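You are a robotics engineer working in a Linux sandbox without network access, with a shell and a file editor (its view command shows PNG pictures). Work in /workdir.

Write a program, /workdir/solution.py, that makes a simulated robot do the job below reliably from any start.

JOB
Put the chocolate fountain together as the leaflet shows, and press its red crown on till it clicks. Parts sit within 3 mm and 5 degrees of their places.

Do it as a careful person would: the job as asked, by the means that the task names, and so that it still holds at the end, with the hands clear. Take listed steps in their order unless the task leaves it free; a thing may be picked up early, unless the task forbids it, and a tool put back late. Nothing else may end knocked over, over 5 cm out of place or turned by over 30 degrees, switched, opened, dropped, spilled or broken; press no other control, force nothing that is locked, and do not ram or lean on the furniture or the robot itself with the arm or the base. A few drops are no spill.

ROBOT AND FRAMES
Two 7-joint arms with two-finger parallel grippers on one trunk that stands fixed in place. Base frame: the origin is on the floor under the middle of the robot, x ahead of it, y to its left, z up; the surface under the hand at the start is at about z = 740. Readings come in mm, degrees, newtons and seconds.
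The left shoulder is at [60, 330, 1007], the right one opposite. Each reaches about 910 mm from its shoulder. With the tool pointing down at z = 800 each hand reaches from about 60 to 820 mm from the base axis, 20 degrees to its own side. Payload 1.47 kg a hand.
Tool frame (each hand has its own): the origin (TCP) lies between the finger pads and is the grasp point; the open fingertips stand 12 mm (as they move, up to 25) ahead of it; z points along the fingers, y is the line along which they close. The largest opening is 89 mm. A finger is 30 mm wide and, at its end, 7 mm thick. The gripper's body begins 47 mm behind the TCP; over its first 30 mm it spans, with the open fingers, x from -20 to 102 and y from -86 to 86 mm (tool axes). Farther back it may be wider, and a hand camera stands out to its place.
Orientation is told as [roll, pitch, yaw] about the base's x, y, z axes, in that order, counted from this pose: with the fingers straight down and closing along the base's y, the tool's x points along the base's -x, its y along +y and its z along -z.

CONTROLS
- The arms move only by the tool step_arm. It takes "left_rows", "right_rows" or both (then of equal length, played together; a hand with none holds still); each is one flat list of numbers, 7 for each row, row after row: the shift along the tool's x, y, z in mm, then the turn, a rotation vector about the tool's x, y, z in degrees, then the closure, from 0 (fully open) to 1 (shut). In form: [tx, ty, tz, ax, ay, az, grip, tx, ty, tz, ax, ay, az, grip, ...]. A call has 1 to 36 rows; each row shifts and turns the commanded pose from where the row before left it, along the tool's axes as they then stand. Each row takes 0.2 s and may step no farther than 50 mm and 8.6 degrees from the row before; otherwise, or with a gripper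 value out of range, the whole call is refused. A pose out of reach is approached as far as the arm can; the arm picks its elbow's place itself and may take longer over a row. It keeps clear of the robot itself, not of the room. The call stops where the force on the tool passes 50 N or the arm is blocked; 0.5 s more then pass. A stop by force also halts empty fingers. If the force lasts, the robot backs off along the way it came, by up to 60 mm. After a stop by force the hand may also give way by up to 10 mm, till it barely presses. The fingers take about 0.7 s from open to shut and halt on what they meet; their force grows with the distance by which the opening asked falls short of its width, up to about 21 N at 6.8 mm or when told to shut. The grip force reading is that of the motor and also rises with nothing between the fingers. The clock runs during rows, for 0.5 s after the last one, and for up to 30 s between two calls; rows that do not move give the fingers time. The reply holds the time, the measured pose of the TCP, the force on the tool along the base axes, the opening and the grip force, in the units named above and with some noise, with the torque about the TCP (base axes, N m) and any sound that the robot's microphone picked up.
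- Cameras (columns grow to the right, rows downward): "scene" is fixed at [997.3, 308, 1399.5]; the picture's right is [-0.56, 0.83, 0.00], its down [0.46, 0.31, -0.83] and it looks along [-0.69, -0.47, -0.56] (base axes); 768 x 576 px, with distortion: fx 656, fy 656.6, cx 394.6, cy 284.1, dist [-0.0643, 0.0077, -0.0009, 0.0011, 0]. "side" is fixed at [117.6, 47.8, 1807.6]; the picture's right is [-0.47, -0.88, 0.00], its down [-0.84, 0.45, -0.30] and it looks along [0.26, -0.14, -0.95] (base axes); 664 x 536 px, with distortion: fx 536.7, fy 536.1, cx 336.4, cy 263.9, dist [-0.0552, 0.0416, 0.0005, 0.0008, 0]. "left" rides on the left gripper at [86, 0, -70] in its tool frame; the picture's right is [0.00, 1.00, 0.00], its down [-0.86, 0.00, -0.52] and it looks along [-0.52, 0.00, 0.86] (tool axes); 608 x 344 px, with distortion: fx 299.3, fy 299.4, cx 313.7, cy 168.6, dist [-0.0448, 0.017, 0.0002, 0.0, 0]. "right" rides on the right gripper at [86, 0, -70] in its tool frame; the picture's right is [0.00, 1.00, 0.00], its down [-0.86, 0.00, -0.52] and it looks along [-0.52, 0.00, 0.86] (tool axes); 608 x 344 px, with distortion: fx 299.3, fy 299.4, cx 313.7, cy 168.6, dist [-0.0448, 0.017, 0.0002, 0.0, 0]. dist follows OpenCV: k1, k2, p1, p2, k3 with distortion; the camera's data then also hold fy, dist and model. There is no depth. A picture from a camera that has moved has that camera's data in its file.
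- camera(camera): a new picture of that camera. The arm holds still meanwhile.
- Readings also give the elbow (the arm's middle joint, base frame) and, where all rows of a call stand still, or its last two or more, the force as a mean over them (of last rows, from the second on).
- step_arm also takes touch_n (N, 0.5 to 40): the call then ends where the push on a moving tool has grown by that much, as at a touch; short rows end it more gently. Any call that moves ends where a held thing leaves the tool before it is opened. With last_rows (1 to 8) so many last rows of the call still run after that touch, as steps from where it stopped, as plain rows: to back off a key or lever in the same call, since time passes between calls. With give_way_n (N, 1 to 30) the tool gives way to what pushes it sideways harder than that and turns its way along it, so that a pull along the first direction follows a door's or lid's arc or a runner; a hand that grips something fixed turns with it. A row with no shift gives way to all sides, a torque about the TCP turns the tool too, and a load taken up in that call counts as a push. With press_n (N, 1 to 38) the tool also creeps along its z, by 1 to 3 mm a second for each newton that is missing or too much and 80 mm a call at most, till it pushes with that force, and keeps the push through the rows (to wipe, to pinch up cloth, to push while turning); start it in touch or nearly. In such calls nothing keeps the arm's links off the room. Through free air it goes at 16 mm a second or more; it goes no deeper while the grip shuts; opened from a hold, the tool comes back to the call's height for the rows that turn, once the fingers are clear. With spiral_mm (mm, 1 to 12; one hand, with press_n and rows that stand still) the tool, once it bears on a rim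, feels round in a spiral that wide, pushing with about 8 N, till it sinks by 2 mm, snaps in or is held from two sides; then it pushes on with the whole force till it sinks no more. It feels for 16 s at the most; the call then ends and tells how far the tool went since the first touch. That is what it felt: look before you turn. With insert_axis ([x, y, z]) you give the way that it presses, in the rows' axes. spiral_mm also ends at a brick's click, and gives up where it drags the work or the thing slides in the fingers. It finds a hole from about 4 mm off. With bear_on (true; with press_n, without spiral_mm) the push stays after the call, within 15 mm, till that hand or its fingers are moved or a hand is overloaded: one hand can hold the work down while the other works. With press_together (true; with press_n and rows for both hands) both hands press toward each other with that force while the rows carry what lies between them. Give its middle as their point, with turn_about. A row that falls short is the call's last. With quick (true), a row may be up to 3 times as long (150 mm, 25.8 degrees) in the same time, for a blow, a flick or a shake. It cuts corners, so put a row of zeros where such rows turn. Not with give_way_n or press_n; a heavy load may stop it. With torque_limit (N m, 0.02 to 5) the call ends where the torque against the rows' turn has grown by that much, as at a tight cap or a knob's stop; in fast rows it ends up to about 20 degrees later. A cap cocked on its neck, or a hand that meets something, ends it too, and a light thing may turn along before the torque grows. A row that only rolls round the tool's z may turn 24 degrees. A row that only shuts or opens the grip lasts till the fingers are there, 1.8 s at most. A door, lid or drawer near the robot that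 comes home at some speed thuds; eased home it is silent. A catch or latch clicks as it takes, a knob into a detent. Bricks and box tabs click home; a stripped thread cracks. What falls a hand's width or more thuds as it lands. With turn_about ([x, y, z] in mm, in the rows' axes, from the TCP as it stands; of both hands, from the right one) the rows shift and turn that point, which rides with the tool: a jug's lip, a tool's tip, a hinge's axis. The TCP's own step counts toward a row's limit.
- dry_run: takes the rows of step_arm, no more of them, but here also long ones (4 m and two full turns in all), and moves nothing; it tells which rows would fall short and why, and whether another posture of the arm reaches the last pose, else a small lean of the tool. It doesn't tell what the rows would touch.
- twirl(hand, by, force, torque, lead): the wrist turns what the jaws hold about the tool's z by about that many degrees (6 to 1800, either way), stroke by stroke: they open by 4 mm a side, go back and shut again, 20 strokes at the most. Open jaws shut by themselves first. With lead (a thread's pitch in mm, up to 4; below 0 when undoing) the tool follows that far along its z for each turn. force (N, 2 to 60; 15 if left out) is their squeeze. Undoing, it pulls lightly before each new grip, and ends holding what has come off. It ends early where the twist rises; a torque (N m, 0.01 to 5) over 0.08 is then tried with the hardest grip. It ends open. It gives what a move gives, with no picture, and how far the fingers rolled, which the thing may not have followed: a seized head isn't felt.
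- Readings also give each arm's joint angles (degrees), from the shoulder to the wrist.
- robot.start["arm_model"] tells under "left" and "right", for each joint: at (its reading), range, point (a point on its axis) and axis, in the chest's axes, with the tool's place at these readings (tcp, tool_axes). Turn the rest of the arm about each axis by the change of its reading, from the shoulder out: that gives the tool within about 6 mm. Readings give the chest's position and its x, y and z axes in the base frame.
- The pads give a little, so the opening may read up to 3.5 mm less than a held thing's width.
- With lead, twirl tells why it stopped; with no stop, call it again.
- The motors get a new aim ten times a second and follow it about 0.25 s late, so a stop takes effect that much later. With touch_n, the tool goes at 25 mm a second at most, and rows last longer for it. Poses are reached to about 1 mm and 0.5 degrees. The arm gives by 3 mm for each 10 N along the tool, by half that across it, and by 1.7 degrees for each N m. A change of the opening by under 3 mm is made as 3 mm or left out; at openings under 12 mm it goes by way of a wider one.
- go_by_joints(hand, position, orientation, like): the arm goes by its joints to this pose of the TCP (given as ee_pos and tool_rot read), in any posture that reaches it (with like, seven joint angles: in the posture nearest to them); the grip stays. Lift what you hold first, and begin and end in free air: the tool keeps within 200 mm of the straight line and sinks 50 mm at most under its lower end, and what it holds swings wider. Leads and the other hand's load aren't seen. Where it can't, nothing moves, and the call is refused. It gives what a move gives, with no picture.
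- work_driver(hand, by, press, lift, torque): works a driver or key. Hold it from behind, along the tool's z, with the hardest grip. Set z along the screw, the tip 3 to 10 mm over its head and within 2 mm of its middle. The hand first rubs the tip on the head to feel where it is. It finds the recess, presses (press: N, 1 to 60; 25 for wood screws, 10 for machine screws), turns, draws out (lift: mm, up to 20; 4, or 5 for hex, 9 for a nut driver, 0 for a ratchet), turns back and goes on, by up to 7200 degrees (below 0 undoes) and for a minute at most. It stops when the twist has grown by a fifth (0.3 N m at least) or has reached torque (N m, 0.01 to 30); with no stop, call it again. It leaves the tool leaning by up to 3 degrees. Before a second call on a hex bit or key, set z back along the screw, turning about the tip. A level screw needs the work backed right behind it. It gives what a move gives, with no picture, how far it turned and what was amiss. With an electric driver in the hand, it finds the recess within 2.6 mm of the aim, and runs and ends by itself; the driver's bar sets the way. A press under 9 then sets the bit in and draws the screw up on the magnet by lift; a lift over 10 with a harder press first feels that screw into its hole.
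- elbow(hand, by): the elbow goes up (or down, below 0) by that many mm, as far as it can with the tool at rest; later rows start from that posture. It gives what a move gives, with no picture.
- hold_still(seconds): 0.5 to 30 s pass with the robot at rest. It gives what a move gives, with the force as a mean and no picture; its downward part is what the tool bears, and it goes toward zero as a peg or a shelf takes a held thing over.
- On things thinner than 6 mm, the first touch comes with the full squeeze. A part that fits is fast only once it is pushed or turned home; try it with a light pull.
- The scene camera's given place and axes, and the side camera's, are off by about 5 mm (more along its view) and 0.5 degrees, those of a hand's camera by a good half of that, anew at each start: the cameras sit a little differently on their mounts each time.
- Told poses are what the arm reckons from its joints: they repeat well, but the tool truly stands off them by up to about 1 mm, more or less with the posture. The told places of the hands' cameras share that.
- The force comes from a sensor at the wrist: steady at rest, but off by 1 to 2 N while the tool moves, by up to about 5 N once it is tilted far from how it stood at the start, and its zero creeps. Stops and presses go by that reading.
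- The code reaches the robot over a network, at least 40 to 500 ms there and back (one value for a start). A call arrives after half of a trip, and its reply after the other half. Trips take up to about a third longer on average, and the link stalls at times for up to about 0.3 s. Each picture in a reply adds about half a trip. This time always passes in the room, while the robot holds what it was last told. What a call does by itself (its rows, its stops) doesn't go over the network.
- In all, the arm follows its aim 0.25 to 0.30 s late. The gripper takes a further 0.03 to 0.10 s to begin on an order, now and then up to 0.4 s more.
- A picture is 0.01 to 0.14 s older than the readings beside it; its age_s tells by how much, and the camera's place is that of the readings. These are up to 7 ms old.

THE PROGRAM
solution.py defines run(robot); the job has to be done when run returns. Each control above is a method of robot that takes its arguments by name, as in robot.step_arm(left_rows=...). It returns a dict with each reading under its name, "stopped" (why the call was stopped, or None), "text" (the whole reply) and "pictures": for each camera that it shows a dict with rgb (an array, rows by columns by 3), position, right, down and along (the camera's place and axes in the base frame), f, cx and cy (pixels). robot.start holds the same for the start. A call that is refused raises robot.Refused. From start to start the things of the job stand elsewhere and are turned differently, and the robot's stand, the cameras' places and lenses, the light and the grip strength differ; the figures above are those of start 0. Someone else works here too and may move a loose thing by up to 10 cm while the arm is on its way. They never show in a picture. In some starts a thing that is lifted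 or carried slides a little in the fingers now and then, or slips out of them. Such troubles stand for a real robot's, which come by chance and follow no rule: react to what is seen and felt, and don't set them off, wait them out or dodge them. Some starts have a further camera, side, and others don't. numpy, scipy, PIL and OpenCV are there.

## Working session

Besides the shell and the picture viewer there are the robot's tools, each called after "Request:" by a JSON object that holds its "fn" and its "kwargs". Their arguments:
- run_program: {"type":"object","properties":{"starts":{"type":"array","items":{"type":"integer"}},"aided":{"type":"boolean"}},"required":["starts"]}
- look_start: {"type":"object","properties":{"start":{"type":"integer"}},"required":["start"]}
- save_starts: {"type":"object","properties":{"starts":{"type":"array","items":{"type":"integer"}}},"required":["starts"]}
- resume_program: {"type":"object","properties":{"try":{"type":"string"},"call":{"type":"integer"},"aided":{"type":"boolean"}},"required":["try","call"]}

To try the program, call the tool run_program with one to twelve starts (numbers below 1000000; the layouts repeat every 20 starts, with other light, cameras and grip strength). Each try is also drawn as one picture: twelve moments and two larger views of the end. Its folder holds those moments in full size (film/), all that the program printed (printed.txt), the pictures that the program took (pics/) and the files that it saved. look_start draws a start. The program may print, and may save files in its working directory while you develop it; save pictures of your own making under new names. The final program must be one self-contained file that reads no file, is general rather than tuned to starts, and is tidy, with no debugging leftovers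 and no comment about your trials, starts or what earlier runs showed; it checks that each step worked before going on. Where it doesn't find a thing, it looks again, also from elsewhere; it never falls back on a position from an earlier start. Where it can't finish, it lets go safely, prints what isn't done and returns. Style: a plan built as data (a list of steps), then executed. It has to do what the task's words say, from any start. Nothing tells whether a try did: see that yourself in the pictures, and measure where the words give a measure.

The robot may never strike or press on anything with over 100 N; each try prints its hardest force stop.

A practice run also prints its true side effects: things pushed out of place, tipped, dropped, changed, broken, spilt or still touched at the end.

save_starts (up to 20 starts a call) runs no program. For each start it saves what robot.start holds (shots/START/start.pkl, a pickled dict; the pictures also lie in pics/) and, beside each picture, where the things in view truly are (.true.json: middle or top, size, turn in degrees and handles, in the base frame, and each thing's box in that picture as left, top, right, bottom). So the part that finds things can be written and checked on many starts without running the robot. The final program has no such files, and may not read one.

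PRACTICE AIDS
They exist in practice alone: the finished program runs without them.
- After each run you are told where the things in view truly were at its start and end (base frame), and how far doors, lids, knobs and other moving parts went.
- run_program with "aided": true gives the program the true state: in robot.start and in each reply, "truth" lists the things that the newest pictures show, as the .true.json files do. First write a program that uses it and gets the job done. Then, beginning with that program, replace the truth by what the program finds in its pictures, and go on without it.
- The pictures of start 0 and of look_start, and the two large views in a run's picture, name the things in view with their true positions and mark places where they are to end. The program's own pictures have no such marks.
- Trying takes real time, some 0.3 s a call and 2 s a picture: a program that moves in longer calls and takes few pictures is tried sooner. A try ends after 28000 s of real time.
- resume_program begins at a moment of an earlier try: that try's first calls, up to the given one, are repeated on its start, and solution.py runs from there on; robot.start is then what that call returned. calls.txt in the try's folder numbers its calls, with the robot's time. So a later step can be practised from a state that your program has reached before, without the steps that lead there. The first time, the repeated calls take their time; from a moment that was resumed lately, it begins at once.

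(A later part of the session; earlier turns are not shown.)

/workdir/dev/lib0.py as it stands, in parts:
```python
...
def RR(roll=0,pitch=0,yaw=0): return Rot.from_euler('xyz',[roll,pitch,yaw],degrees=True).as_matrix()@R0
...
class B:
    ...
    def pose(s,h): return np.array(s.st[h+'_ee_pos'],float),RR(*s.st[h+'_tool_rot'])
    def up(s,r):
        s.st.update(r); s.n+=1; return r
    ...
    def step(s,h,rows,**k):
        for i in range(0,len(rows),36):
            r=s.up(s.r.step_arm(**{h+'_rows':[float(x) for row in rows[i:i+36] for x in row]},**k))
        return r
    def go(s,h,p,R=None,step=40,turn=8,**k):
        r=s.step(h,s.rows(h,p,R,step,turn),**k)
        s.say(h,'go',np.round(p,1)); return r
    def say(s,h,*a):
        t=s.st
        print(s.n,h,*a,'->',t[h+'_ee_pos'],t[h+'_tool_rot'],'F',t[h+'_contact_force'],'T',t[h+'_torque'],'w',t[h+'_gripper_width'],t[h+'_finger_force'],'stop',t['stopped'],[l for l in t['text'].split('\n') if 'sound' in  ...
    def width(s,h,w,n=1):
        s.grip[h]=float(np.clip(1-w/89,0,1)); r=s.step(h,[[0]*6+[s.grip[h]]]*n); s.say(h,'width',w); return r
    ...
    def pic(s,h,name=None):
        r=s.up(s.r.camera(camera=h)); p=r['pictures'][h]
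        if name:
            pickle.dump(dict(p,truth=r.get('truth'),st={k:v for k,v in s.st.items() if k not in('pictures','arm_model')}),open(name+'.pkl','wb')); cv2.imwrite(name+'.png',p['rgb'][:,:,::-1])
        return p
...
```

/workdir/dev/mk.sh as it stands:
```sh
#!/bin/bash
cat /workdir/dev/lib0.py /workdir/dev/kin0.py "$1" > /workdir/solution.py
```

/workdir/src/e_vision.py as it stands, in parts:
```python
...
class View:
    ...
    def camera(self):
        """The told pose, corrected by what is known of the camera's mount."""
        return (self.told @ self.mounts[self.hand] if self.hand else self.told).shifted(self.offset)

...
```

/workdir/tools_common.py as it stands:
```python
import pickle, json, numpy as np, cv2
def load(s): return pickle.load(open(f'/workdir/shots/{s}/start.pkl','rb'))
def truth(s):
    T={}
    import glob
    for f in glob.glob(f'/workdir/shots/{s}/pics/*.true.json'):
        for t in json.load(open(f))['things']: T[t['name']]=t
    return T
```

View /workdir/start0/pics/000_scene.png

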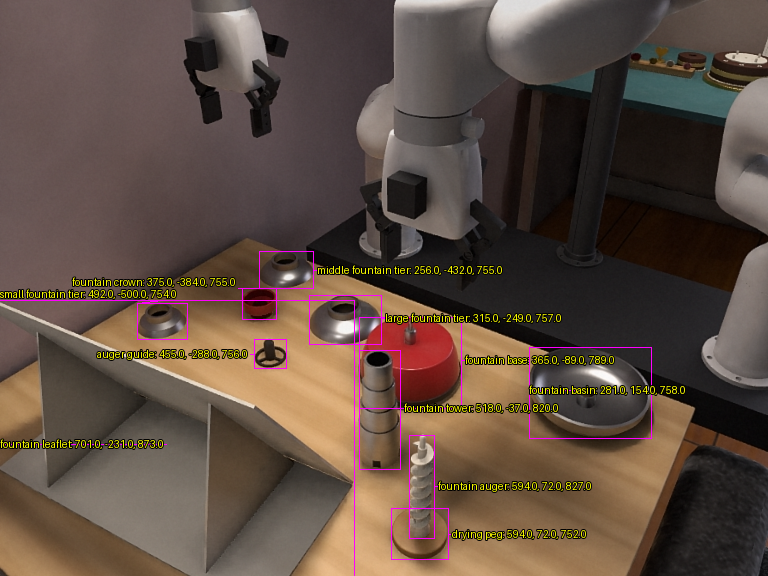

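View /workdir/start0/pics/000_side.png

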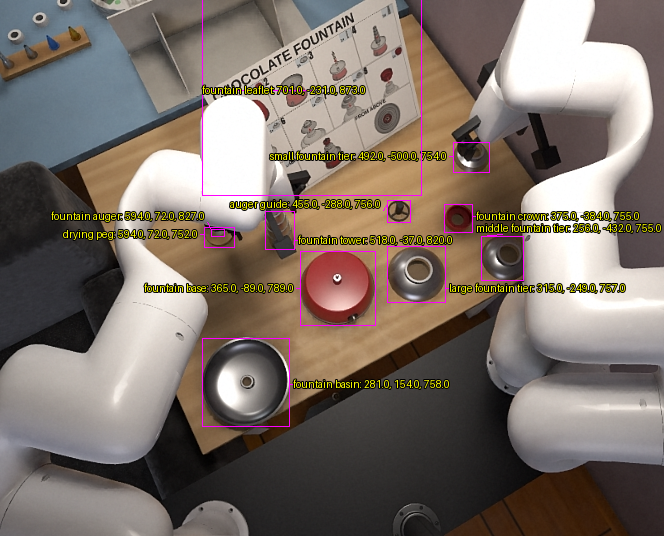

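```bash
cd /workdir; cat dev/bundle.py; cat dev/e4.py; python3 - <<'E'
from tools_common import *
for s in range(20):
    T=truth(s); d=load(s)
    print(s, list(d['pictures']), ' | '.join(f"{n.split()[0] if 'tier' in n else n.split()[-1]} {t['centre'][0]},{t['centre'][1]}" for n,t in sorted(T.items())))
print(json.load(open('/workdir/shots/0/pics/000_side.true.json')) if 0 else '')
import glob; print(glob.glob('/workdir/shots/0/pics/*'))
print(truth(0))
E
```

```text
from vis import *
from tools_common import truth
import os
runs={'003_start7':7,'004_start0':0,'007_start13':13}
S=[];FR=[];M={}
for run,s in runs.items():
    B=truebodies(truth(s)); m=newmounts(); M[run]=m; sg=[]
    for f in sorted(glob.glob(f'/workdir/runs/{run}/*.pkl')):
        n=os.path.basename(f)[:-4]
        if n.startswith(('grip','sc','sd','own')): continue
        p=L(f[:-4]); st=p['st']; h=min(HANDS,key=lambda h:abs(np.linalg.norm(p['position']-st[h+'_ee_pos'])-111))
        v=View(p,h,st[h+'_gripper_width'],m); v.name=run+n
        for b in B.values():
            if b.name in('auger',): continue
            if np.linalg.norm(b.middle-v.camera.p)>330: continue
            sh=grid(span(5,1),span(5,1),[0]); sc=scores([v],[b],B.values(),sh)
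            t=v.tally(b,B.values(),np.zeros((1,3)))
            if t[1,0]>50 and sc.max()>0.25: sg.append((v,b))
    fr=[([b],Pose(b.pose.p,np.eye(3)),[.4,.4,0,0,0,0]) for b in B.values()]
    fit(sg,fr,calibrate=True,reaches=(9,8,6,5,4,3,2,2,1.5))
    print(run,len(sg),[(h,m[h].p,turn_vector(m[h].R)) for h in HANDS])
    S.append((sg,B))
# profile refinement
T0={run:truebodies(truth(s)) for run,s in runs.items()}
def rebuild(sh,start):
    # same loops, new corners
    ends=[i+1 for i in range(len(sh.start)) if i+1==len(sh.start) or not np.allclose(sh.start[i]+sh.run[i],sh.start[i+1])]
    loops=[];a=0
    for e in ends: loops.append([tuple(start[i])+((1,) if sh.crease[i] else ()) for i in range(a,e)]); a=e
    sh.__init__(sh.colour,loops,sh.bulk,sh.helix); return ends
orig={n:s.start.copy() for n,s in SHAPES.items()}
for it,reach in enumerate((4,3,3,2,2,2,1.5,1.5)):
    for n,sh in SHAPES.items():
        if n=='auger': continue
        K=len(sh.start); ends=rebuild(sh,sh.start); nxt=np.arange(K)+1
        a=0
        for e in ends: nxt[e-1]=a; a=e
        H=np.eye(2*K)/1.5**2; g=-(sh.start-orig[n]).ravel()/1.5**2; cnt=np.zeros(K)
        for i in range(K):
            for c in (0,1):
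                if orig[n][i,c]==0 or (c==1 and orig[n][i,1]==sh.height and n!='basin'): H[2*i+c,2*i+c]+=1e3; g[2*i+c]-=1e3*(sh.start[i,c]-orig[n][i,c])
                if orig[n][i,c]==orig[n][nxt[i],c]:
                    r=np.zeros(2*K); r[2*i+c]=1; r[2*nxt[i]+c]=-1; H+=np.outer(r,r)*300; g-=300*r*(r@sh.start.ravel())
        for sg,B in S:
            for v,b in sg:
                if b.name!=n: continue
                P,N=v.edges(b,B.values(),4); u=v.project(P); ins=v.inside(u,reach+3); P,N,u=P[ins],N[ins],u[ins]
                if len(P)<5: continue
                miss,tr=v.misses(u,N,reach); w=tr/(1+(miss/(.35*reach))**2)/0.4**2*0.3
                l=b.pose.inward(P); rz=np.c_[np.hypot(l[:,0],l[:,1]),l[:,2]]
                t=np.clip(np.einsum('nkj,kj->nk',rz[:,None]-sh.start,sh.run)/np.sum(sh.run**2,1),0,1)
                k=np.argmin(np.linalg.norm(rz[:,None]-sh.start-t[...,None]*sh.run,axis=-1),1); t=t[np.arange(len(k)),k]
                rad=unit(l*[1,1,0])@b.pose.R.T
                d=[np.sum((v.project(P+0.1*a)-u)*N,1)/0.1 for a in (rad,b.pose.axis)]
                J=np.zeros((len(P),2*K)); ar=np.arange(len(P))
                for c in (0,1): J[ar,2*k+c]+=d[c]*(1-t); J[ar,2*nxt[k]+c]+=d[c]*t
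                H+=J.T@(J*w[:,None]); g+=J.T@(miss*w); np.add.at(cnt,k,tr*(1-t)); np.add.at(cnt,nxt[k],tr*t)
        rebuild(sh,sh.start+np.linalg.solve(H,g).reshape(-1,2))
        if it==7: print(n,' '.join(f"({r:.1f},{z:.1f}{'*' if c else ''}|{int(q)})" for (r,z),c,q in zip(sh.start,sh.crease,cnt)))
    for (sg,B),run in zip(S,runs):
        fit(sg,[([b],Pose(b.pose.p,np.eye(3)),[.4,.4,0,0,0,0]) for b in B.values()],calibrate=True,reaches=(reach,))
for (sg,B),run in zip(S,runs):
    print(run,[(h,M[run][h].p,turn_vector(M[run][h].R)) for h in HANDS]); print({n:(b.pose.p-T0[run][n].pose.p)[:2].round(1).tolist() for n,b in B.items()})
ims=[]
for n in ['base','basin','tower','large tier','middle tier','small tier','crown','guide']:
    c=[(v,b,B) for sg,B in S for v,b in sg if b.name==n and v.inside(v.project(b.middle),60)]; c.sort(key=lambda x:np.linalg.norm(x[0].camera.p-x[1].middle))
    v,b,B=c[1 if n in('base','basin') else 0]; ims.append(overlay(v,[b],B.values(),size=470))
sheet(ims,'/tmp/a.png')
def run(robot):
    b=B(robot)
    T={t['name']:t for t in robot.start['truth']}
    def top(n): t=T[n]; return np.array([*t['centre'][:2],t['foot_top_z'][1]])
    def show(h,o,n,zt,w,mid,sg,dist):
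        p=top(n); k=n.replace('fountain','').replace(' ','')
        R=RR(0,0,-90)
        b.width(h,min(89,w+25))
        b.go(h,[p[0],p[1],1020],R); b.go(h,[p[0],p[1],zt+30],R); b.go(h,[p[0],p[1],zt],R,step=10)
        b.width(h,0,2); b.go(h,[p[0],p[1],zt+30],R,step=10); b.go(h,[p[0],p[1],1060],R)
        c=np.array([450,sg*(dist-200)*-1.,1000+mid])
        b.go(h,c,R); b.pic(o,k+'_side'); b.pic(h,k+'_own')
        R2=Rot.from_euler('x',sg*55,degrees=True).as_matrix()@R
        c2=np.array([450,sg*40.,1000])-R2[:,2]*(zt-740)
        b.go(h,c2,R2); b.pic(o,k+'_under')
        b.go(h,c,R)
        b.go(h,[p[0],p[1],1060],R); b.go(h,[p[0],p[1],zt+25],R); b.go(h,[p[0],p[1],zt],R,step=10); b.width(h,min(89,w+25),2); b.go(h,[p[0],p[1],1060],R)
    R=RR(0,-59,-90)
    b.go('left',[430,150,1080],RR())
    b.gj('left',np.array([450,200,1000])-R@CAMP,R,like=[-1.9,-20.6,7.8,126.7,63.7,77.8,78.2])
    b.gj('right',[450,-200,1050],RR(0,0,-90),like=[42,-7,-14,119,-2,68,-61])
    show('right','left','large fountain tier',785,56,25,1,220)
    show('right','left','auger guide',777,15,20,1,200)
    show('right','left','fountain crown',774,56,20,1,200)
    show('right','left','middle fountain tier',783,50,25,1,220)
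    show('right','left','small fountain tier',781,45,25,1,200)
    b.gj('left',[400,250,1080],RR(0,0,-90),like=[-28.3,-30.1,25.0,123.3,12.3,84.5,82.4])
    b.go('right',[450,-200,1050],RR(0,0,-90))
    R=RR(0,-59,90)
    b.gj('right',np.array([450,-200,1000])-R@CAMP,R)
    show('left','right','fountain basin',772,24,20,-1,240)
    show('left','right','fountain auger',889,24,65,-1,220)
    show('left','right','fountain tower',894,33,75,-1,220)
0 ['scene', 'right', 'left', 'side'] guide 455.0,-288.0 | peg 594.0,72.0 | auger 594.0,72.0 | base 365.0,-89.0 | basin 281.0,154.0 | crown 375.0,-384.0 | leaflet 701.0,-231.0 | tower 518.0,-37.0 | large 315.0,-249.0 | middle 256.0,-432.0 | small 492.0,-500.0
1 ['scene', 'right', 'left', 'side'] guide 567.0,-468.0 | peg 538.0,211.0 | auger 538.0,211.0 | base 513.0,-74.0 | basin 386.0,216.0 | crown 573.0,-350.0 | leaflet 747.0,-203.0 | tower 630.0,110.0 | large 322.0,-204.0 | middle 376.0,-434.0 | small 467.0,-261.0
2 ['scene', 'right', 'left', 'side'] guide 533.0,-196.0 | peg 634.0,237.0 | auger 634.0,237.0 | base 432.0,-3.0 | basin 418.0,217.0 | crown 614.0,-221.0 | leaflet 828.0,-148.0 | tower 738.0,177.0 | large 405.0,-175.0 | middle 379.0,-327.0 | small 633.0,-355.0
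3 ['scene', 'right', 'left', 'side'] guide 547.0,-473.0 | peg 640.0,90.0 | auger 640.0,90.0 | base 496.0,-67.0 | basin 404.0,151.0 | crown 578.0,-326.0 | tower 648.0,-188.0 | large 402.0,-260.0 | middle 425.0,-428.0 | small 551.0,-211.0
4 ['scene', 'right', 'left', 'side'] guide 532.0,-342.0 | peg 609.0,181.0 | auger 609.0,181.0 | base 479.0,-40.0 | basin 416.0,223.0 | crown 616.0,-334.0 | tower 651.0,64.0 | large 403.0,-264.0 | middle 352.0,-430.0 | small 550.0,-215.0
5 ['scene', 'right', 'left', 'side'] guide 651.0,-259.0 | peg 654.0,246.0 | auger 654.0,246.0 | base 458.0,14.0 | basin 399.0,251.0 | crown 507.0,-274.0 | tower 612.0,-46.0 | large 376.0,-160.0 | middle 365.0,-367.0 | small 514.0,-137.0
6 ['scene', 'right', 'left', 'side'] guide 549.0,-365.0 | peg 577.0,163.0 | auger 577.0,163.0 | base 386.0,-51.0 | basin 372.0,148.0 | crown 308.0,-348.0 | leaflet 774.0,-263.0 | tower 482.0,-249.0 | large 327.0,-221.0 | middle 347.0,-461.0 | small 589.0,17.0
7 ['scene', 'right', 'left', 'side'] guide 606.0,-412.0 | peg 559.0,220.0 | auger 559.0,220.0 | base 424.0,-12.0 | basin 372.0,227.0 | crown 482.0,-329.0 | leaflet 788.0,-167.0 | tower 573.0,105.0 | large 351.0,-177.0 | middle 360.0,-371.0 | small 563.0,-193.0
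8 ['scene', 'right', 'left', 'side'] guide 685.0,-320.0 | peg 706.0,231.0 | auger 706.0,231.0 | base 628.0,3.0 | basin 516.0,228.0 | crown 595.0,-137.0 | tower 766.0,145.0 | large 561.0,-266.0 | middle 497.0,-426.0 | small 709.0,-135.0
9 ['scene', 'right', 'left', 'side'] guide 630.0,-203.0 | peg 685.0,192.0 | auger 685.0,192.0 | base 573.0,-11.0 | basin 385.0,220.0 | crown 608.0,-297.0 | leaflet 827.0,-195.0 | tower 561.0,123.0 | large 408.0,-104.0 | middle 498.0,-321.0 | small 530.0,-185.0
10 ['scene', 'right', 'left', 'side'] guide 581.0,-295.0 | auger 701.0,114.0 | base 458.0,-18.0 | basin 402.0,277.0 | crown 337.0,-68.0 | leaflet 803.0,-221.0 | tower 502.0,115.0 | large 404.0,-185.0 | middle 429.0,-358.0 | small 609.0,-109.0
11 ['scene', 'right', 'left', 'side'] guide 621.0,-280.0 | auger 697.0,249.0 | base 578.0,-12.0 | basin 461.0,250.0 | crown 491.0,-421.0 | tower 431.0,13.0 | large 455.0,-175.0 | middle 469.0,-313.0 | small 616.0,-159.0
12 ['scene', 'right', 'left', 'side'] guide 595.0,-381.0 | peg 531.0,255.0 | auger 531.0,255.0 | base 450.0,32.0 | basin 380.0,283.0 | crown 576.0,-172.0 | leaflet 800.0,-132.0 | tower 600.0,104.0 | large 454.0,-241.0 | middle 339.0,-409.0 | small 300.0,18.0
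13 ['scene', 'right', 'left', 'side'] guide 509.0,-393.0 | peg 606.0,154.0 | auger 606.0,154.0 | base 364.0,15.0 | basin 361.0,215.0 | crown 492.0,-162.0 | leaflet 722.0,-222.0 | tower 543.0,63.0 | large 342.0,-200.0 | middle 373.0,-361.0 | small 509.0,-39.0
14 ['scene', 'right', 'left', 'side'] guide 543.0,-146.0 | peg 571.0,225.0 | auger 571.0,225.0 | base 405.0,4.0 | basin 379.0,253.0 | crown 552.0,0.0 | tower 610.0,121.0 | large 338.0,-171.0 | middle 361.0,-359.0 | small 562.0,-267.0
15 ['scene', 'right', 'left', 'side'] guide 548.0,-354.0 | peg 647.0,143.0 | auger 647.0,143.0 | base 483.0,6.0 | basin 422.0,251.0 | crown 354.0,-12.0 | tower 637.0,-16.0 | large 440.0,-179.0 | middle 414.0,-358.0 | small 600.0,-220.0
16 ['scene', 'right', 'left', 'side'] guide 518.0,-356.0 | peg 608.0,220.0 | auger 608.0,220.0 | base 451.0,-14.0 | basin 365.0,243.0 | crown 519.0,-270.0 | leaflet 734.0,-213.0 | tower 646.0,59.0 | large 346.0,-174.0 | middle 357.0,-367.0 | small 539.0,-149.0
17 ['scene', 'right', 'left', 'side'] guide 541.0,-323.0 | peg 481.0,134.0 | auger 481.0,134.0 | base 332.0,22.0 | basin 294.0,229.0 | crown 398.0,-193.0 | leaflet 749.0,-214.0 | tower 583.0,96.0 | large 537.0,-56.0 | middle 313.0,-403.0 | small 474.0,-449.0
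18 ['scene', 'right', 'left', 'side'] guide 517.0,-175.0 | peg 583.0,184.0 | auger 583.0,184.0 | base 393.0,22.0 | basin 353.0,252.0 | crown 574.0,-272.0 | leaflet 764.0,-221.0 | tower 578.0,37.0 | large 361.0,-157.0 | middle 391.0,-352.0 | small 582.0,-79.0
19 ['scene', 'right', 'left', 'side'] guide 551.0,-236.0 | peg 659.0,91.0 | auger 659.0,91.0 | base 435.0,3.0 | basin 415.0,210.0 | crown 641.0,-305.0 | tower 594.0,1.0 | large 408.0,-164.0 | middle 464.0,-382.0 | small 609.0,-144.0

['/workdir/shots/0/pics/000_scene.png', '/workdir/shots/0/pics/000_left.json', '/workdir/shots/0/pics/000_left.png', '/workdir/shots/0/pics/000_side.true.json', '/workdir/shots/0/pics/000_scene.json', '/workdir/shots/0/pics/000_scene.true.json', '/workdir/shots/0/pics/000_right.true.json', '/workdir/shots/0/pics/000_right.png', '/workdir/shots/0/pics/000_left.true.json', '/workdir/shots/0/pics/000_side.json', '/workdir/shots/0/pics/000_right.json', '/workdir/shots/0/pics/000_side.png']
{'fountain base': {'name': 'fountain base', 'centre': [365.0, -89.0, 789.0], 'size': [152.0, 152.0, 99.0], 'yaw': -93.0, 'tilt': 0, 'foot_top_z': [740.0, 839.0], 'box': [139, -12, 306, 63]}, 'fountain basin': {'name': 'fountain basin', 'centre': [281.0, 154.0, 758.0], 'size': [163.0, 159.0, 37.0], 'yaw': 74.0, 'tilt': 0, 'foot_top_z': [740.0, 777.0]}, 'fountain auger': {'name': 'fountain auger', 'centre': [594.0, 72.0, 827.0], 'size': [24.0, 24.0, 154.0], 'yaw': -89.0, 'tilt': 0, 'foot_top_z': [750.0, 904.0], 'box': [363, 172, 405, 273]}, 'fountain tower': {'name': 'fountain tower', 'centre': [518.0, -37.0, 820.0], 'size': [52.0, 49.0, 160.0], 'yaw': 116.0, 'tilt': 0, 'foot_top_z': [740.0, 900.0], 'box': [253, 103, 309, 219]}, 'large fountain tier': {'name': 'large fountain tier', 'centre': [315.0, -249.0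, 757.0], 'size': [124.0, 118.0, 34.0], 'yaw': -88.0, 'tilt': 0, 'foot_top_z': [740.0, 774.0], 'box': [58, -10, 90, -6]}, 'middle fountain tier': {'name': 'middle fountain tier', 'centre': [256.0, -432.0, 755.0], 'size': [103.0, 98.0, 31.0], 'yaw': 87.0, 'tilt': 0, 'foot_top_z': [740.0, 771.0]}, 'small fountain tier': {'name': 'small fountain tier', 'centre': [492.0, -500.0, 754.0], 'size': [82.0, 78.0, 28.0], 'yaw': -2.0, 'tilt': 0, 'foot_top_z': [740.0, 768.0]}, 'auger guide': {'name': 'auger guide', 'centre': [455.0, -288.0, 756.0], 'size': [48.0, 46.0, 33.0], 'yaw': -21.0, 'tilt': 0, 'foot_top_z': [740.0, 773.0], 'box': [41, 51, 91, 95]}, 'fountain crown': {'name': 'fountain crown', 'centre': [375.0, -384.0, 755.0], 'size': [56.0, 56.0, 30.0], 'yaw': -86.0, 'tilt': 0, 'foot_top_z': [740.0, 770.0]}, 'drying peg': {'name': 'drying peg', 'centre': [594.0, 72.0, 752.0], 'size': [64.0, 64.0, 24.0], 'yaw': -89.0, 'tilt': 0, 'foot_top_z': [740.0, 764.0], 'box': [347, 155, 395, 198]}, 'fountain leaflet': {'name': 'fountain leaflet', 'centre': [701.0, -231.0, 873.0], 'size': [420.0, 193.0, 265.0], 'yaw': -83.0, 'tilt': 0, 'foot_top_z': [740.0, 1005.0], 'box': [0, 171, 311, 350]}}
```

```bash
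cd /workdir; cat > dev/e7.py <<'E'
def run(robot):
    b=B(robot)
    T={t['name']:t for t in robot.start['truth']}
    def xy(n): return np.array(T[n]['centre'][:2],float)
    F=xy('fountain base')
    R=RR(0,0,-90)
    def tell(h,name):
        r=b.up(robot.camera(camera='scene')); b.pic(h,name)
        for t in r['truth']:
            if np.linalg.norm(np.array(t['centre'][:2])-F)<30: print('   T',t['name'],t['centre'],t['foot_top_z'],t['tilt'],t['yaw'])
    def do(h,n,zt,w,top,seat,hi,press=0):
        p=xy(n); k=n.replace('fountain','').replace(' ',''); g=zt-T[n]['foot_top_z'][0]
        print('=====',n)
        b.width(h,min(89,w+25))
        b.go(h,[*p,hi],R); b.go(h,[*p,zt+30],R); b.go(h,[*p,zt],R,step=10)
        b.width(h,0,2); b.go(h,[*p,zt+30],R,step=10); b.go(h,[*p,hi],R,step=25)
        b.go(h,[*F,hi],R,step=25); b.go(h,[*F,740+top+g+8],R,step=15); b.pic(h,k+'_over')
        b.go(h,[*F,740+seat+g-6],R,step=5,touch_n=4)
        print('   bottom at',b.pose(h)[0][2]-g-740, b.st['text'][-300:])
        r=b.up(robot.hold_still(seconds=0.5)); b.say(h,'still')
        if press:
            r=b.step(h,[[0]*6+[1.]]*10,press_n=press); b.say(h,'press'); print(r['text'][-400:]); print('   bottom at',b.pose(h)[0][2]-g-740)
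        b.pic(h,k+'_in')
        b.width(h,min(89,w+20),2); b.go(h,[*b.pose(h)[0][:2],1060],R,step=20); tell(h,k+'_done')
    b.go('left',[430,150,1080],RR())
    b.gj('left',[400,250,1080],RR(0,0,-90),like=[-28.3,-30.1,25.0,123.3,12.3,84.5,82.4])
    do('left','fountain basin',772,24,99,63,1000)
    do('left','fountain auger',889,24,99,80,1080)
    do('left','fountain tower',894,33,242,63,1170)
    b.go('left',[400,250,1080],R)
    b.gj('right',[450,-250,1080],RR(0,0,-90),like=[42,-7,-14,119,-2,68,-61])
    do('right','large fountain tier',784,56,242,100,1060)
    do('right','middle fountain tier',782,50,242,135,1060)
    do('right','small fountain tier',780,45,242,172,1060)
    do('right','fountain crown',776,56,242,210,1060,press=30)
    do('right','auger guide',779,15,252,215,1060)
    b.go('right',[450,-250,1080],R)
E
bash dev/mk.sh dev/e7.py
```

```text
(no output)
```

Request:
{"fn": "run_program", "kwargs": {"starts": [0], "aided": true}}

```text
start 0: the program ran to its end; ended at 215 s after 143 calls; force stops 0; side effects: none; picture: runs/008_start0/film.png
truly, at the start (base frame, mm): fountain base middle [365.0, -89.0, 789.0], turned -93.0 degrees; fountain basin middle [281.0, 154.0, 758.0], turned 74.0 degrees; fountain auger middle [594.0, 72.0, 827.0], turned -89.0 degrees; fountain tower middle [518.0, -37.0, 820.0], turned 116.0 degrees; large fountain tier middle [315.0, -249.0, 757.0], turned -88.0 degrees; middle fountain tier middle [256.0, -432.0, 755.0], turned 87.0 degrees; small fountain tier middle [492.0, -500.0, 754.0], turned -2.0 degrees; auger guide middle [455.0, -288.0, 756.0], turned -21.0 degrees; fountain crown middle [375.0, -384.0, 755.0], turned -86.0 degrees; drying peg middle [594.0, 72.0, 752.0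], turned -89.0 degrees; fountain leaflet middle [701.0, -231.0, 873.0], turned -83.0 degrees
truly, at the end (base frame, mm): fountain base middle [365.0, -89.0, 789.0], turned -93.0 degrees; fountain basin middle [365.0, -90.0, 821.0], turned 74.0 degrees; fountain auger middle [365.0, -89.0, 901.0], turned -81.0 degrees; fountain tower middle [366.0, -90.0, 886.0], turned 118.0 degrees; large fountain tier middle [320.0, -261.0, 757.0], turned -85.0 degrees; middle fountain tier middle [365.0, -89.0, 898.0], turned 82.0 degrees; small fountain tier middle [366.0, -90.0, 932.0], turned -1.0 degrees; auger guide middle [365.0, -89.0, 987.0], turned -20.0 degrees; fountain crown middle [366.0, -90.0, 969.0], turned -82.0 degrees; fountain leaflet middle [701.0, -231.0, 873.0], turned -83.0 degrees; drying peg middle [594.0, 72.0, 752.0], turned -89.0 degrees
9.] -> [455.5, -287.8, 778.6] [0.3, -0.1, -90.3] F [0.3, 0.3, -0.7] T [-0.03, 0.05, 0.0] w 39.9 0.2 stop None []
130 right width 0 -> [455.5, -287.7, 778.8] [0.3, -0.1, -90.3] F [0.3, 0.3, 0.4] T [-0.03, 0.09, 0.0] w 15.6 21.5 stop None []
131 right go [ 455. -288.  809.] -> [455.2, -288.5, 808.4] [0.1, 0.3, -89.8] F [0.3, 0.4, -0.7] T [-0.05, 0.06, 0.0] w 15.6 21.0 stop None []
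132 right go [ 455. -288. 1060.] -> [454.9, -286.4, 1060.6] [-0.2, -0.2, -89.8] F [1.0, 0.4, -0.3] T [-0.05, 0.16, 0.0] w 15.6 21.3 stop None []
133 right go [ 365.  -89. 1060.] -> [365.9, -88.8, 1060.0] [0.3, 0.0, -90.4] F [0.6, 0.2, -0.4] T [-0.01, 0.11, 0.0] w 15.6 21.5 stop None []
134 right go [ 365.  -89. 1039.] -> [365.2, -89.0, 1038.8] [-0.1, -0.3, -89.9] F [0.3, 0.3, -0.2] T [-0.03, 0.06, 0.0] w 15.6 20.9 stop None []
136 right go [365. -89. 988.] -> [365.6, -88.7, 1008.8] [0.0, 0.0, -89.9] F [0.3, -0.3, 0.3] T [0.03, 0.08, 0.0] w 15.6 20.8 stop stopped in row 9 (right hand): the force on the tool changed by as much as was asked; the commanded pose now lies on the row's line, as far along as the tool got []
   bottom at 229.79999999999995  about the tool's z of: [280.0, -130.0]
chest position: [0.0, 0.0, 1007.0]
chest axes: [[1.0, 0.0, 0.0], [0.0, 1.0, 0.0], [0.0, 0.0, 1.0]]
stopped in row 9 (right hand): the force on the tool changed by as much as was asked; the commanded pose now lies on the row's line, as far along as the tool got
137 right still -> [365.7, -88.7, 1008.8] [0.0, 0.0, -89.9] F [0.2, -0.3, -0.1] T [0.05, 0.06, 0.0] w 15.6 20.7 stop None []
139 right width 35 -> [365.3, -88.9, 1008.9] [0.1, 0.0, -89.9] F [1.0, 0.4, 1.1] T [0.02, 0.05, 0.0] w 35.0 0.6 stop None []
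140 right go [ 365.3  -88.9 1060. ] -> [364.6, -89.1, 1059.9] [0.0, 0.0, -89.9] F [0.2, 0.1, -0.5] T [0.0, 0.05, 0.0] w 34.6 0.0 stop None []
   T fountain base [365.0, -89.0, 789.0] [740.0, 839.0] 0 -93.0
   T fountain basin [365.0, -90.0, 821.0] [802.0, 839.0] 0 74.0
   T fountain auger [365.0, -89.0, 901.0] [824.0, 978.0] 0 -81.0
   T fountain tower [366.0, -90.0, 886.0] [806.0, 966.0] 0 118.0
   T middle fountain tier [365.0, -89.0, 898.0] [883.0, 914.0] 0 82.0
   T small fountain tier [366.0, -90.0, 932.0] [918.0, 946.0] 0 -1.0
   T auger guide [365.0, -89.0, 987.0] [970.0, 1003.0] 0 -20.0
   T fountain crown [366.0, -90.0, 969.0] [954.0, 984.0] 0 -82.0
143 right go [ 450 -250 1080] -> [450.5, -250.1, 1078.7] [-0.2, 0.2, -90.3] F [0.4, 0.5, -0.2] T [-0.07, 0.09, -0.01] w 34.6 0.1 stop None []
```

```bash
cd /workdir; cut -c1-260 runs/008_start0/printed.txt | grep -v '^chest' | grep -E '=====|bottom|stop stopped|still|press|T |click|sound|width 0' | grep -vE 'go \[.*stop None' | head -150
```

```text
2 left gj [ 400  250 1080] [-29.0, -30.9, 31.5, 122.2, 15.7, 84.8, 87.4] -> [400.6, 249.6, 1079.3] [0.2, -0.1, -90.0] F [0.1, -0.1, 0.1] T [0.02, 0.01, 0.01] w 88.9 0.0 stop None []
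===== fountain basin
3 left width 49 -> [400.5, 249.7, 1080.4] [0.2, -0.1, -90.0] F [0.0, -0.1, 0.1] T [0.01, 0.0, 0.01] w 48.6 0.1 stop None []
7 left width 0 -> [281.2, 154.7, 770.9] [0.1, -0.2, -90.1] F [0.0, 0.0, -0.1] T [0.0, -0.01, 0.0] w 25.1 20.8 stop None []
13 left go [365. -89. 829.] -> [365.2, -88.8, 833.2] [0.2, 0.1, -90.1] F [0.1, 0.6, 0.5] T [0.04, -0.09, 0.0] w 25.1 21.0 stop stopped in row 10 (left hand): the force on the tool changed by as much as was asked; the commanded pose now lies on the row's line, 
   bottom at 61.200000000000045 n about the tool's z of: [310.0, -70.0]
14 left still -> [365.2, -88.8, 833.2] [0.2, 0.1, -90.1] F [0.3, 0.4, 0.2] T [-0.06, 0.04, 0.03] w 25.1 21.0 stop None []
16 left width 44 -> [364.6, -89.5, 833.0] [0.2, 0.1, -90.1] F [0.1, -0.1, 0.1] T [0.02, 0.01, 0.01] w 44.1 0.0 stop None []
   T fountain base [365.0, -89.0, 789.0] [740.0, 839.0] 0 -93.0
   T fountain basin [365.0, -90.0, 821.0] [802.0, 839.0] 0 74.0
===== fountain auger
20 left width 49 -> [365.9, -89.4, 1059.8] [-0.4, 0.1, -90.1] F [0.2, -0.1, -0.1] T [0.02, 0.03, 0.0] w 48.6 0.1 stop None []
24 left width 0 -> [594.2, 71.7, 888.9] [0.2, 0.0, -90.1] F [0.0, -0.3, 0.1] T [0.05, 0.01, 0.0] w 23.6 20.7 stop None []
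30 left go [365. -89. 953.] -> [365.0, -89.4, 962.8] [0.2, -0.1, -90.0] F [0.0, -0.3, 0.2] T [0.02, 0.0, 0.01] w 23.2 20.4 stop stopped in row 7 (left hand): the force on the tool changed by as much as was asked; the commanded pose now lies on the row's line, 
   bottom at 83.79999999999995 rn about the tool's z of: [310.0, -70.0]
31 left still -> [364.9, -89.5, 962.8] [0.3, -0.1, -90.0] F [0.0, -0.4, 0.0] T [0.04, -0.02, -0.01] w 23.2 20.7 stop None []
33 left width 44 -> [364.9, -89.5, 962.8] [0.3, -0.1, -90.0] F [0.1, -0.3, -0.3] T [0.06, 0.01, 0.0] w 44.1 0.0 stop None []
   T fountain base [365.0, -89.0, 789.0] [740.0, 839.0] 0 -93.0
   T fountain basin [365.0, -90.0, 821.0] [802.0, 839.0] 0 74.0
   T fountain auger [365.0, -89.0, 901.0] [824.0, 978.0] 0 -78.0
===== fountain tower
37 left width 58 -> [366.1, -89.3, 1059.6] [-0.3, 0.0, -90.0] F [0.0, -0.3, -0.3] T [0.05, -0.01, 0.0] w 58.1 0.0 stop None []
41 left width 0 -> [518.4, -37.7, 893.7] [0.0, -0.1, -89.9] F [-0.2, -0.1, -0.2] T [0.03, -0.02, 0.01] w 33.4 21.1 stop None []
48 left go [365. -89. 951.] -> [365.1, -90.7, 959.7] [0.2, -0.2, -89.6] F [0.2, -0.4, -2.1] T [0.06, 0.02, 0.0] w 33.4 21.2 stop stopped in row 3 (left hand): the force on the tool changed by as much as was asked; the commanded pose now lies on the row's line,
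   bottom at 65.70000000000005 rn about the tool's z of: [310.0, -70.0]
49 left still -> [364.9, -89.7, 959.4] [0.3, -0.2, -89.6] F [0.2, -0.7, -1.1] T [0.08, -0.02, 0.01] w 33.4 20.7 stop None []
51 left width 53 -> [365.0, -89.6, 959.4] [-0.1, -0.5, -89.6] F [0.1, -0.5, -0.4] T [0.08, 0.01, 0.0] w 53.2 0.0 stop None []
   T fountain base [365.0, -89.0, 789.0] [740.0, 839.0] 0 -93.0
   T fountain basin [365.0, -90.0, 821.0] [802.0, 839.0] 0 74.0
   T fountain auger [365.0, -89.0, 901.0] [824.0, 978.0] 0 -78.0
   T fountain tower [364.0, -89.0, 886.0] [806.0, 966.0] 0 117.0
56 right gj [ 450 -250 1080] [33.9, -16.8, -18.9, 114.6, -5.3, 81.2, -73.5] -> [450.1, -250.1, 1080.2] [0.2, 0.2, -90.0] F [-0.1, 0.4, -0.3] T [-0.06, -0.01, -0.01] w 88.9 0.1 stop None []
===== large fountain tier
57 right width 81 -> [450.1, -250.1, 1080.2] [0.2, 0.2, -90.1] F [-0.1, 0.3, -0.1] T [-0.04, -0.02, -0.01] w 80.9 0.0 stop None []
61 right width 0 -> [315.4, -248.6, 784.6] [0.5, 0.0, -89.5] F [0.2, 0.3, -0.1] T [-0.04, 0.03, -0.01] w 53.6 21.0 stop None []
63 right go [ 315. -249. 1060.] -> [315.8, -249.5, 943.9] [-0.1, 0.0, -90.2] F [0.2, 0.5, -0.4] T [-0.05, 0.01, -0.01] w 0.0 15.0 stop stopped in row 6 (right hand): the held thing left the tool; the commanded pose is now the measured one []
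67 right go [365. -89. 878.] -> [366.3, -89.1, 1002.3] [0.1, 0.0, -89.9] F [0.1, 0.2, 0.5] T [-0.02, 0.02, -0.01] w 0.0 15.6 stop stopped in row 9 (right hand): the force on the tool changed by as much as was asked; the commanded pose now lies on the row's lin
   bottom at 218.29999999999995  about the tool's z of: [280.0, -130.0]
68 right still -> [365.5, -89.7, 1002.4] [0.0, 0.0, -89.9] F [0.4, 0.2, 0.3] T [-0.01, 0.05, -0.01] w 0.0 14.9 stop None []
70 right width 76 -> [365.7, -89.6, 1002.4] [0.1, 0.0, -89.9] F [-0.1, 0.4, 0.0] T [-0.05, -0.01, 0.0] w 76.0 0.0 stop None []
   T fountain base [365.0, -89.0, 789.0] [740.0, 839.0] 0 -93.0
   T fountain basin [365.0, -90.0, 821.0] [802.0, 839.0] 0 74.0
   T fountain auger [365.0, -89.0, 901.0] [824.0, 978.0] 0 -81.0
   T fountain tower [365.0, -90.0, 886.0] [806.0, 966.0] 0 116.0
===== middle fountain tier
74 right width 75 -> [365.3, -89.7, 1059.7] [0.1, 0.0, -89.9] F [0.3, 0.5, -0.8] T [-0.07, 0.05, -0.01] w 76.0 0.1 stop None []
78 right width 0 -> [255.7, -432.6, 782.0] [0.2, -0.2, -89.6] F [0.4, 0.7, -0.5] T [-0.12, 0.06, 0.0] w 47.9 20.7 stop None []
84 right go [365. -89. 911.] -> [365.2, -89.0, 956.1] [0.0, 0.2, -90.2] F [0.7, 0.6, 0.0] T [-0.07, 0.07, 0.0] w 47.9 20.2 stop stopped in row 18 (right hand): the force on the tool changed by as much as was asked; the commanded pose now lies on the row's line
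   bottom at 174.10000000000002 about the tool's z of: [280.0, -130.0]
85 right still -> [365.2, -89.0, 956.2] [0.0, 0.2, -90.2] F [0.4, 0.6, -0.2] T [-0.08, 0.07, -0.01] w 47.9 20.3 stop None []
87 right width 70 -> [365.2, -89.0, 956.1] [0.0, 0.2, -90.2] F [0.5, 0.5, -0.5] T [-0.07, 0.08, 0.0] w 70.3 0.0 stop None []
   T fountain base [365.0, -89.0, 789.0] [740.0, 839.0] 0 -93.0
   T fountain basin [365.0, -90.0, 821.0] [802.0, 839.0] 0 74.0
   T fountain auger [365.0, -89.0, 901.0] [824.0, 978.0] 0 -81.0
   T fountain tower [365.0, -90.0, 886.0] [806.0, 966.0] 0 117.0
   T middle fountain tier [364.0, -89.0, 898.0] [883.0, 914.0] 0 81.0
===== small fountain tier
91 right width 70 -> [365.1, -88.9, 1060.3] [0.1, -0.4, -89.7] F [0.2, 0.0, -0.3] T [0.0, 0.04, -0.01] w 70.3 0.0 stop None []
95 right width 0 -> [492.4, -499.7, 779.3] [0.1, -0.1, -89.7] F [0.4, 0.6, -0.2] T [-0.08, 0.06, 0.0] w 44.1 21.0 stop None []
101 right go [365. -89. 946.] -> [365.3, -88.5, 990.4] [0.1, 0.0, -90.2] F [-0.1, 0.3, -0.8] T [-0.07, 0.04, -0.01] w 44.1 20.9 stop stopped in row 11 (right hand): the force on the tool changed by as much as was asked; the commanded pose now lies on the row's
   bottom at 210.39999999999998 about the tool's z of: [280.0, -130.0]
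102 right still -> [364.3, -89.1, 990.2] [0.1, 0.0, -90.2] F [0.3, 0.6, -0.7] T [-0.07, 0.04, 0.0] w 44.1 21.0 stop None []
104 right width 65 -> [364.3, -89.1, 990.2] [0.1, 0.0, -90.2] F [0.2, 0.7, -0.4] T [-0.09, 0.04, 0.0] w 65.4 0.1 stop None []
   T fountain base [365.0, -89.0, 789.0] [740.0, 839.0] 0 -93.0
   T fountain basin [365.0, -90.0, 821.0] [802.0, 839.0] 0 74.0
   T fountain auger [365.0, -89.0, 901.0] [824.0, 978.0] 0 -81.0
   T fountain tower [365.0, -90.0, 886.0] [806.0, 966.0] 0 116.0
   T middle fountain tier [364.0, -89.0, 898.0] [883.0, 914.0] 0 81.0
   T small fountain tier [365.0, -90.0, 932.0] [918.0, 946.0] 0 -3.0
===== fountain crown
108 right width 81 -> [364.6, -89.2, 1059.9] [-0.2, 0.4, -90.2] F [0.1, 0.1, -0.5] T [-0.01, 0.01, 0.0] w 81.3 0.0 stop None []
112 right width 0 -> [375.5, -384.5, 776.0] [0.2, -0.1, -90.0] F [0.1, 0.5, -0.3] T [-0.06, 0.02, 0.0] w 55.5 20.9 stop None []
118 right go [365. -89. 980.] -> [365.5, -88.7, 1001.5] [-0.1, 0.1, -90.0] F [0.6, 0.0, -0.3] T [0.0, 0.1, 0.0] w 55.5 20.7 stop stopped in row 7 (right hand): the force on the tool changed by as much as was asked; the commanded pose now lies on the row's line
   bottom at 225.5  about the tool's z of: [280.0, -130.0]
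119 right still -> [365.5, -88.6, 1001.8] [-0.1, 0.1, -90.0] F [0.8, 0.0, -0.3] T [0.01, 0.12, 0.0] w 55.5 20.8 stop None []
120 right press -> [366.3, -87.6, 966.6] [0.3, 0.5, -90.1] F [-2.4, 0.0, 14.0] T [-0.02, 0.12, -0.07] w 54.7 19.4 stop None ['heard: snap']
   bottom at 190.60000000000002
122 right width 76 -> [366.1, -87.7, 966.6] [0.4, 0.5, -90.1] F [0.4, 0.3, -0.2] T [-0.03, 0.07, 0.0] w 76.0 0.1 stop None []
   T fountain base [365.0, -89.0, 789.0] [740.0, 839.0] 0 -93.0
   T fountain basin [365.0, -90.0, 821.0] [802.0, 839.0] 0 74.0
   T fountain auger [365.0, -89.0, 901.0] [824.0, 978.0] 0 -81.0
   T fountain tower [366.0, -90.0, 886.0] [806.0, 966.0] 0 118.0
   T middle fountain tier [365.0, -89.0, 898.0] [883.0, 914.0] 0 82.0
   T small fountain tier [366.0, -90.0, 932.0] [918.0, 946.0] 0 -1.0
   T fountain crown [366.0, -90.0, 969.0] [954.0, 984.0] 0 -82.0
===== auger guide
126 right width 40 -> [366.0, -88.5, 1050.8] [-0.3, -0.6, -90.1] F [0.8, 0.3, -0.4] T [-0.03, 0.13, 0.0] w 39.9 0.0 stop None []
130 right width 0 -> [455.5, -287.7, 778.8] [0.3, -0.1, -90.3] F [0.3, 0.3, 0.4] T [-0.03, 0.09, 0.0] w 15.6 21.5 stop None []
136 right go [365. -89. 988.] -> [365.6, -88.7, 1008.8] [0.0, 0.0, -89.9] F [0.3, -0.3, 0.3] T [0.03, 0.08, 0.0] w 15.6 20.8 stop stopped in row 9 (right hand): the force on the tool changed by as much as was asked; the commanded pose now lies on the row's lin
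   bottom at 229.79999999999995  about the tool's z of: [280.0, -130.0]
137 right still -> [365.7, -88.7, 1008.8] [0.0, 0.0, -89.9] F [0.2, -0.3, -0.1] T [0.05, 0.06, 0.0] w 15.6 20.7 stop None []
139 right width 35 -> [365.3, -88.9, 1008.9] [0.1, 0.0, -89.9] F [1.0, 0.4, 1.1] T [0.02, 0.05, 0.0] w 35.0 0.6 stop None []
   T fountain base [365.0, -89.0, 789.0] [740.0, 839.0] 0 -93.0
   T fountain basin [365.0, -90.0, 821.0] [802.0, 839.0] 0 74.0
   T fountain auger [365.0, -89.0, 901.0] [824.0, 978.0] 0 -81.0
   T fountain tower [366.0, -90.0, 886.0] [806.0, 966.0] 0 118.0
   T middle fountain tier [365.0, -89.0, 898.0] [883.0, 914.0] 0 82.0
   T small fountain tier [366.0, -90.0, 932.0] [918.0, 946.0] 0 -1.0
   T auger guide [365.0, -89.0, 987.0] [970.0, 1003.0] 0 -20.0
   T fountain crown [366.0, -90.0, 969.0] [954.0, 984.0] 0 -82.0
```

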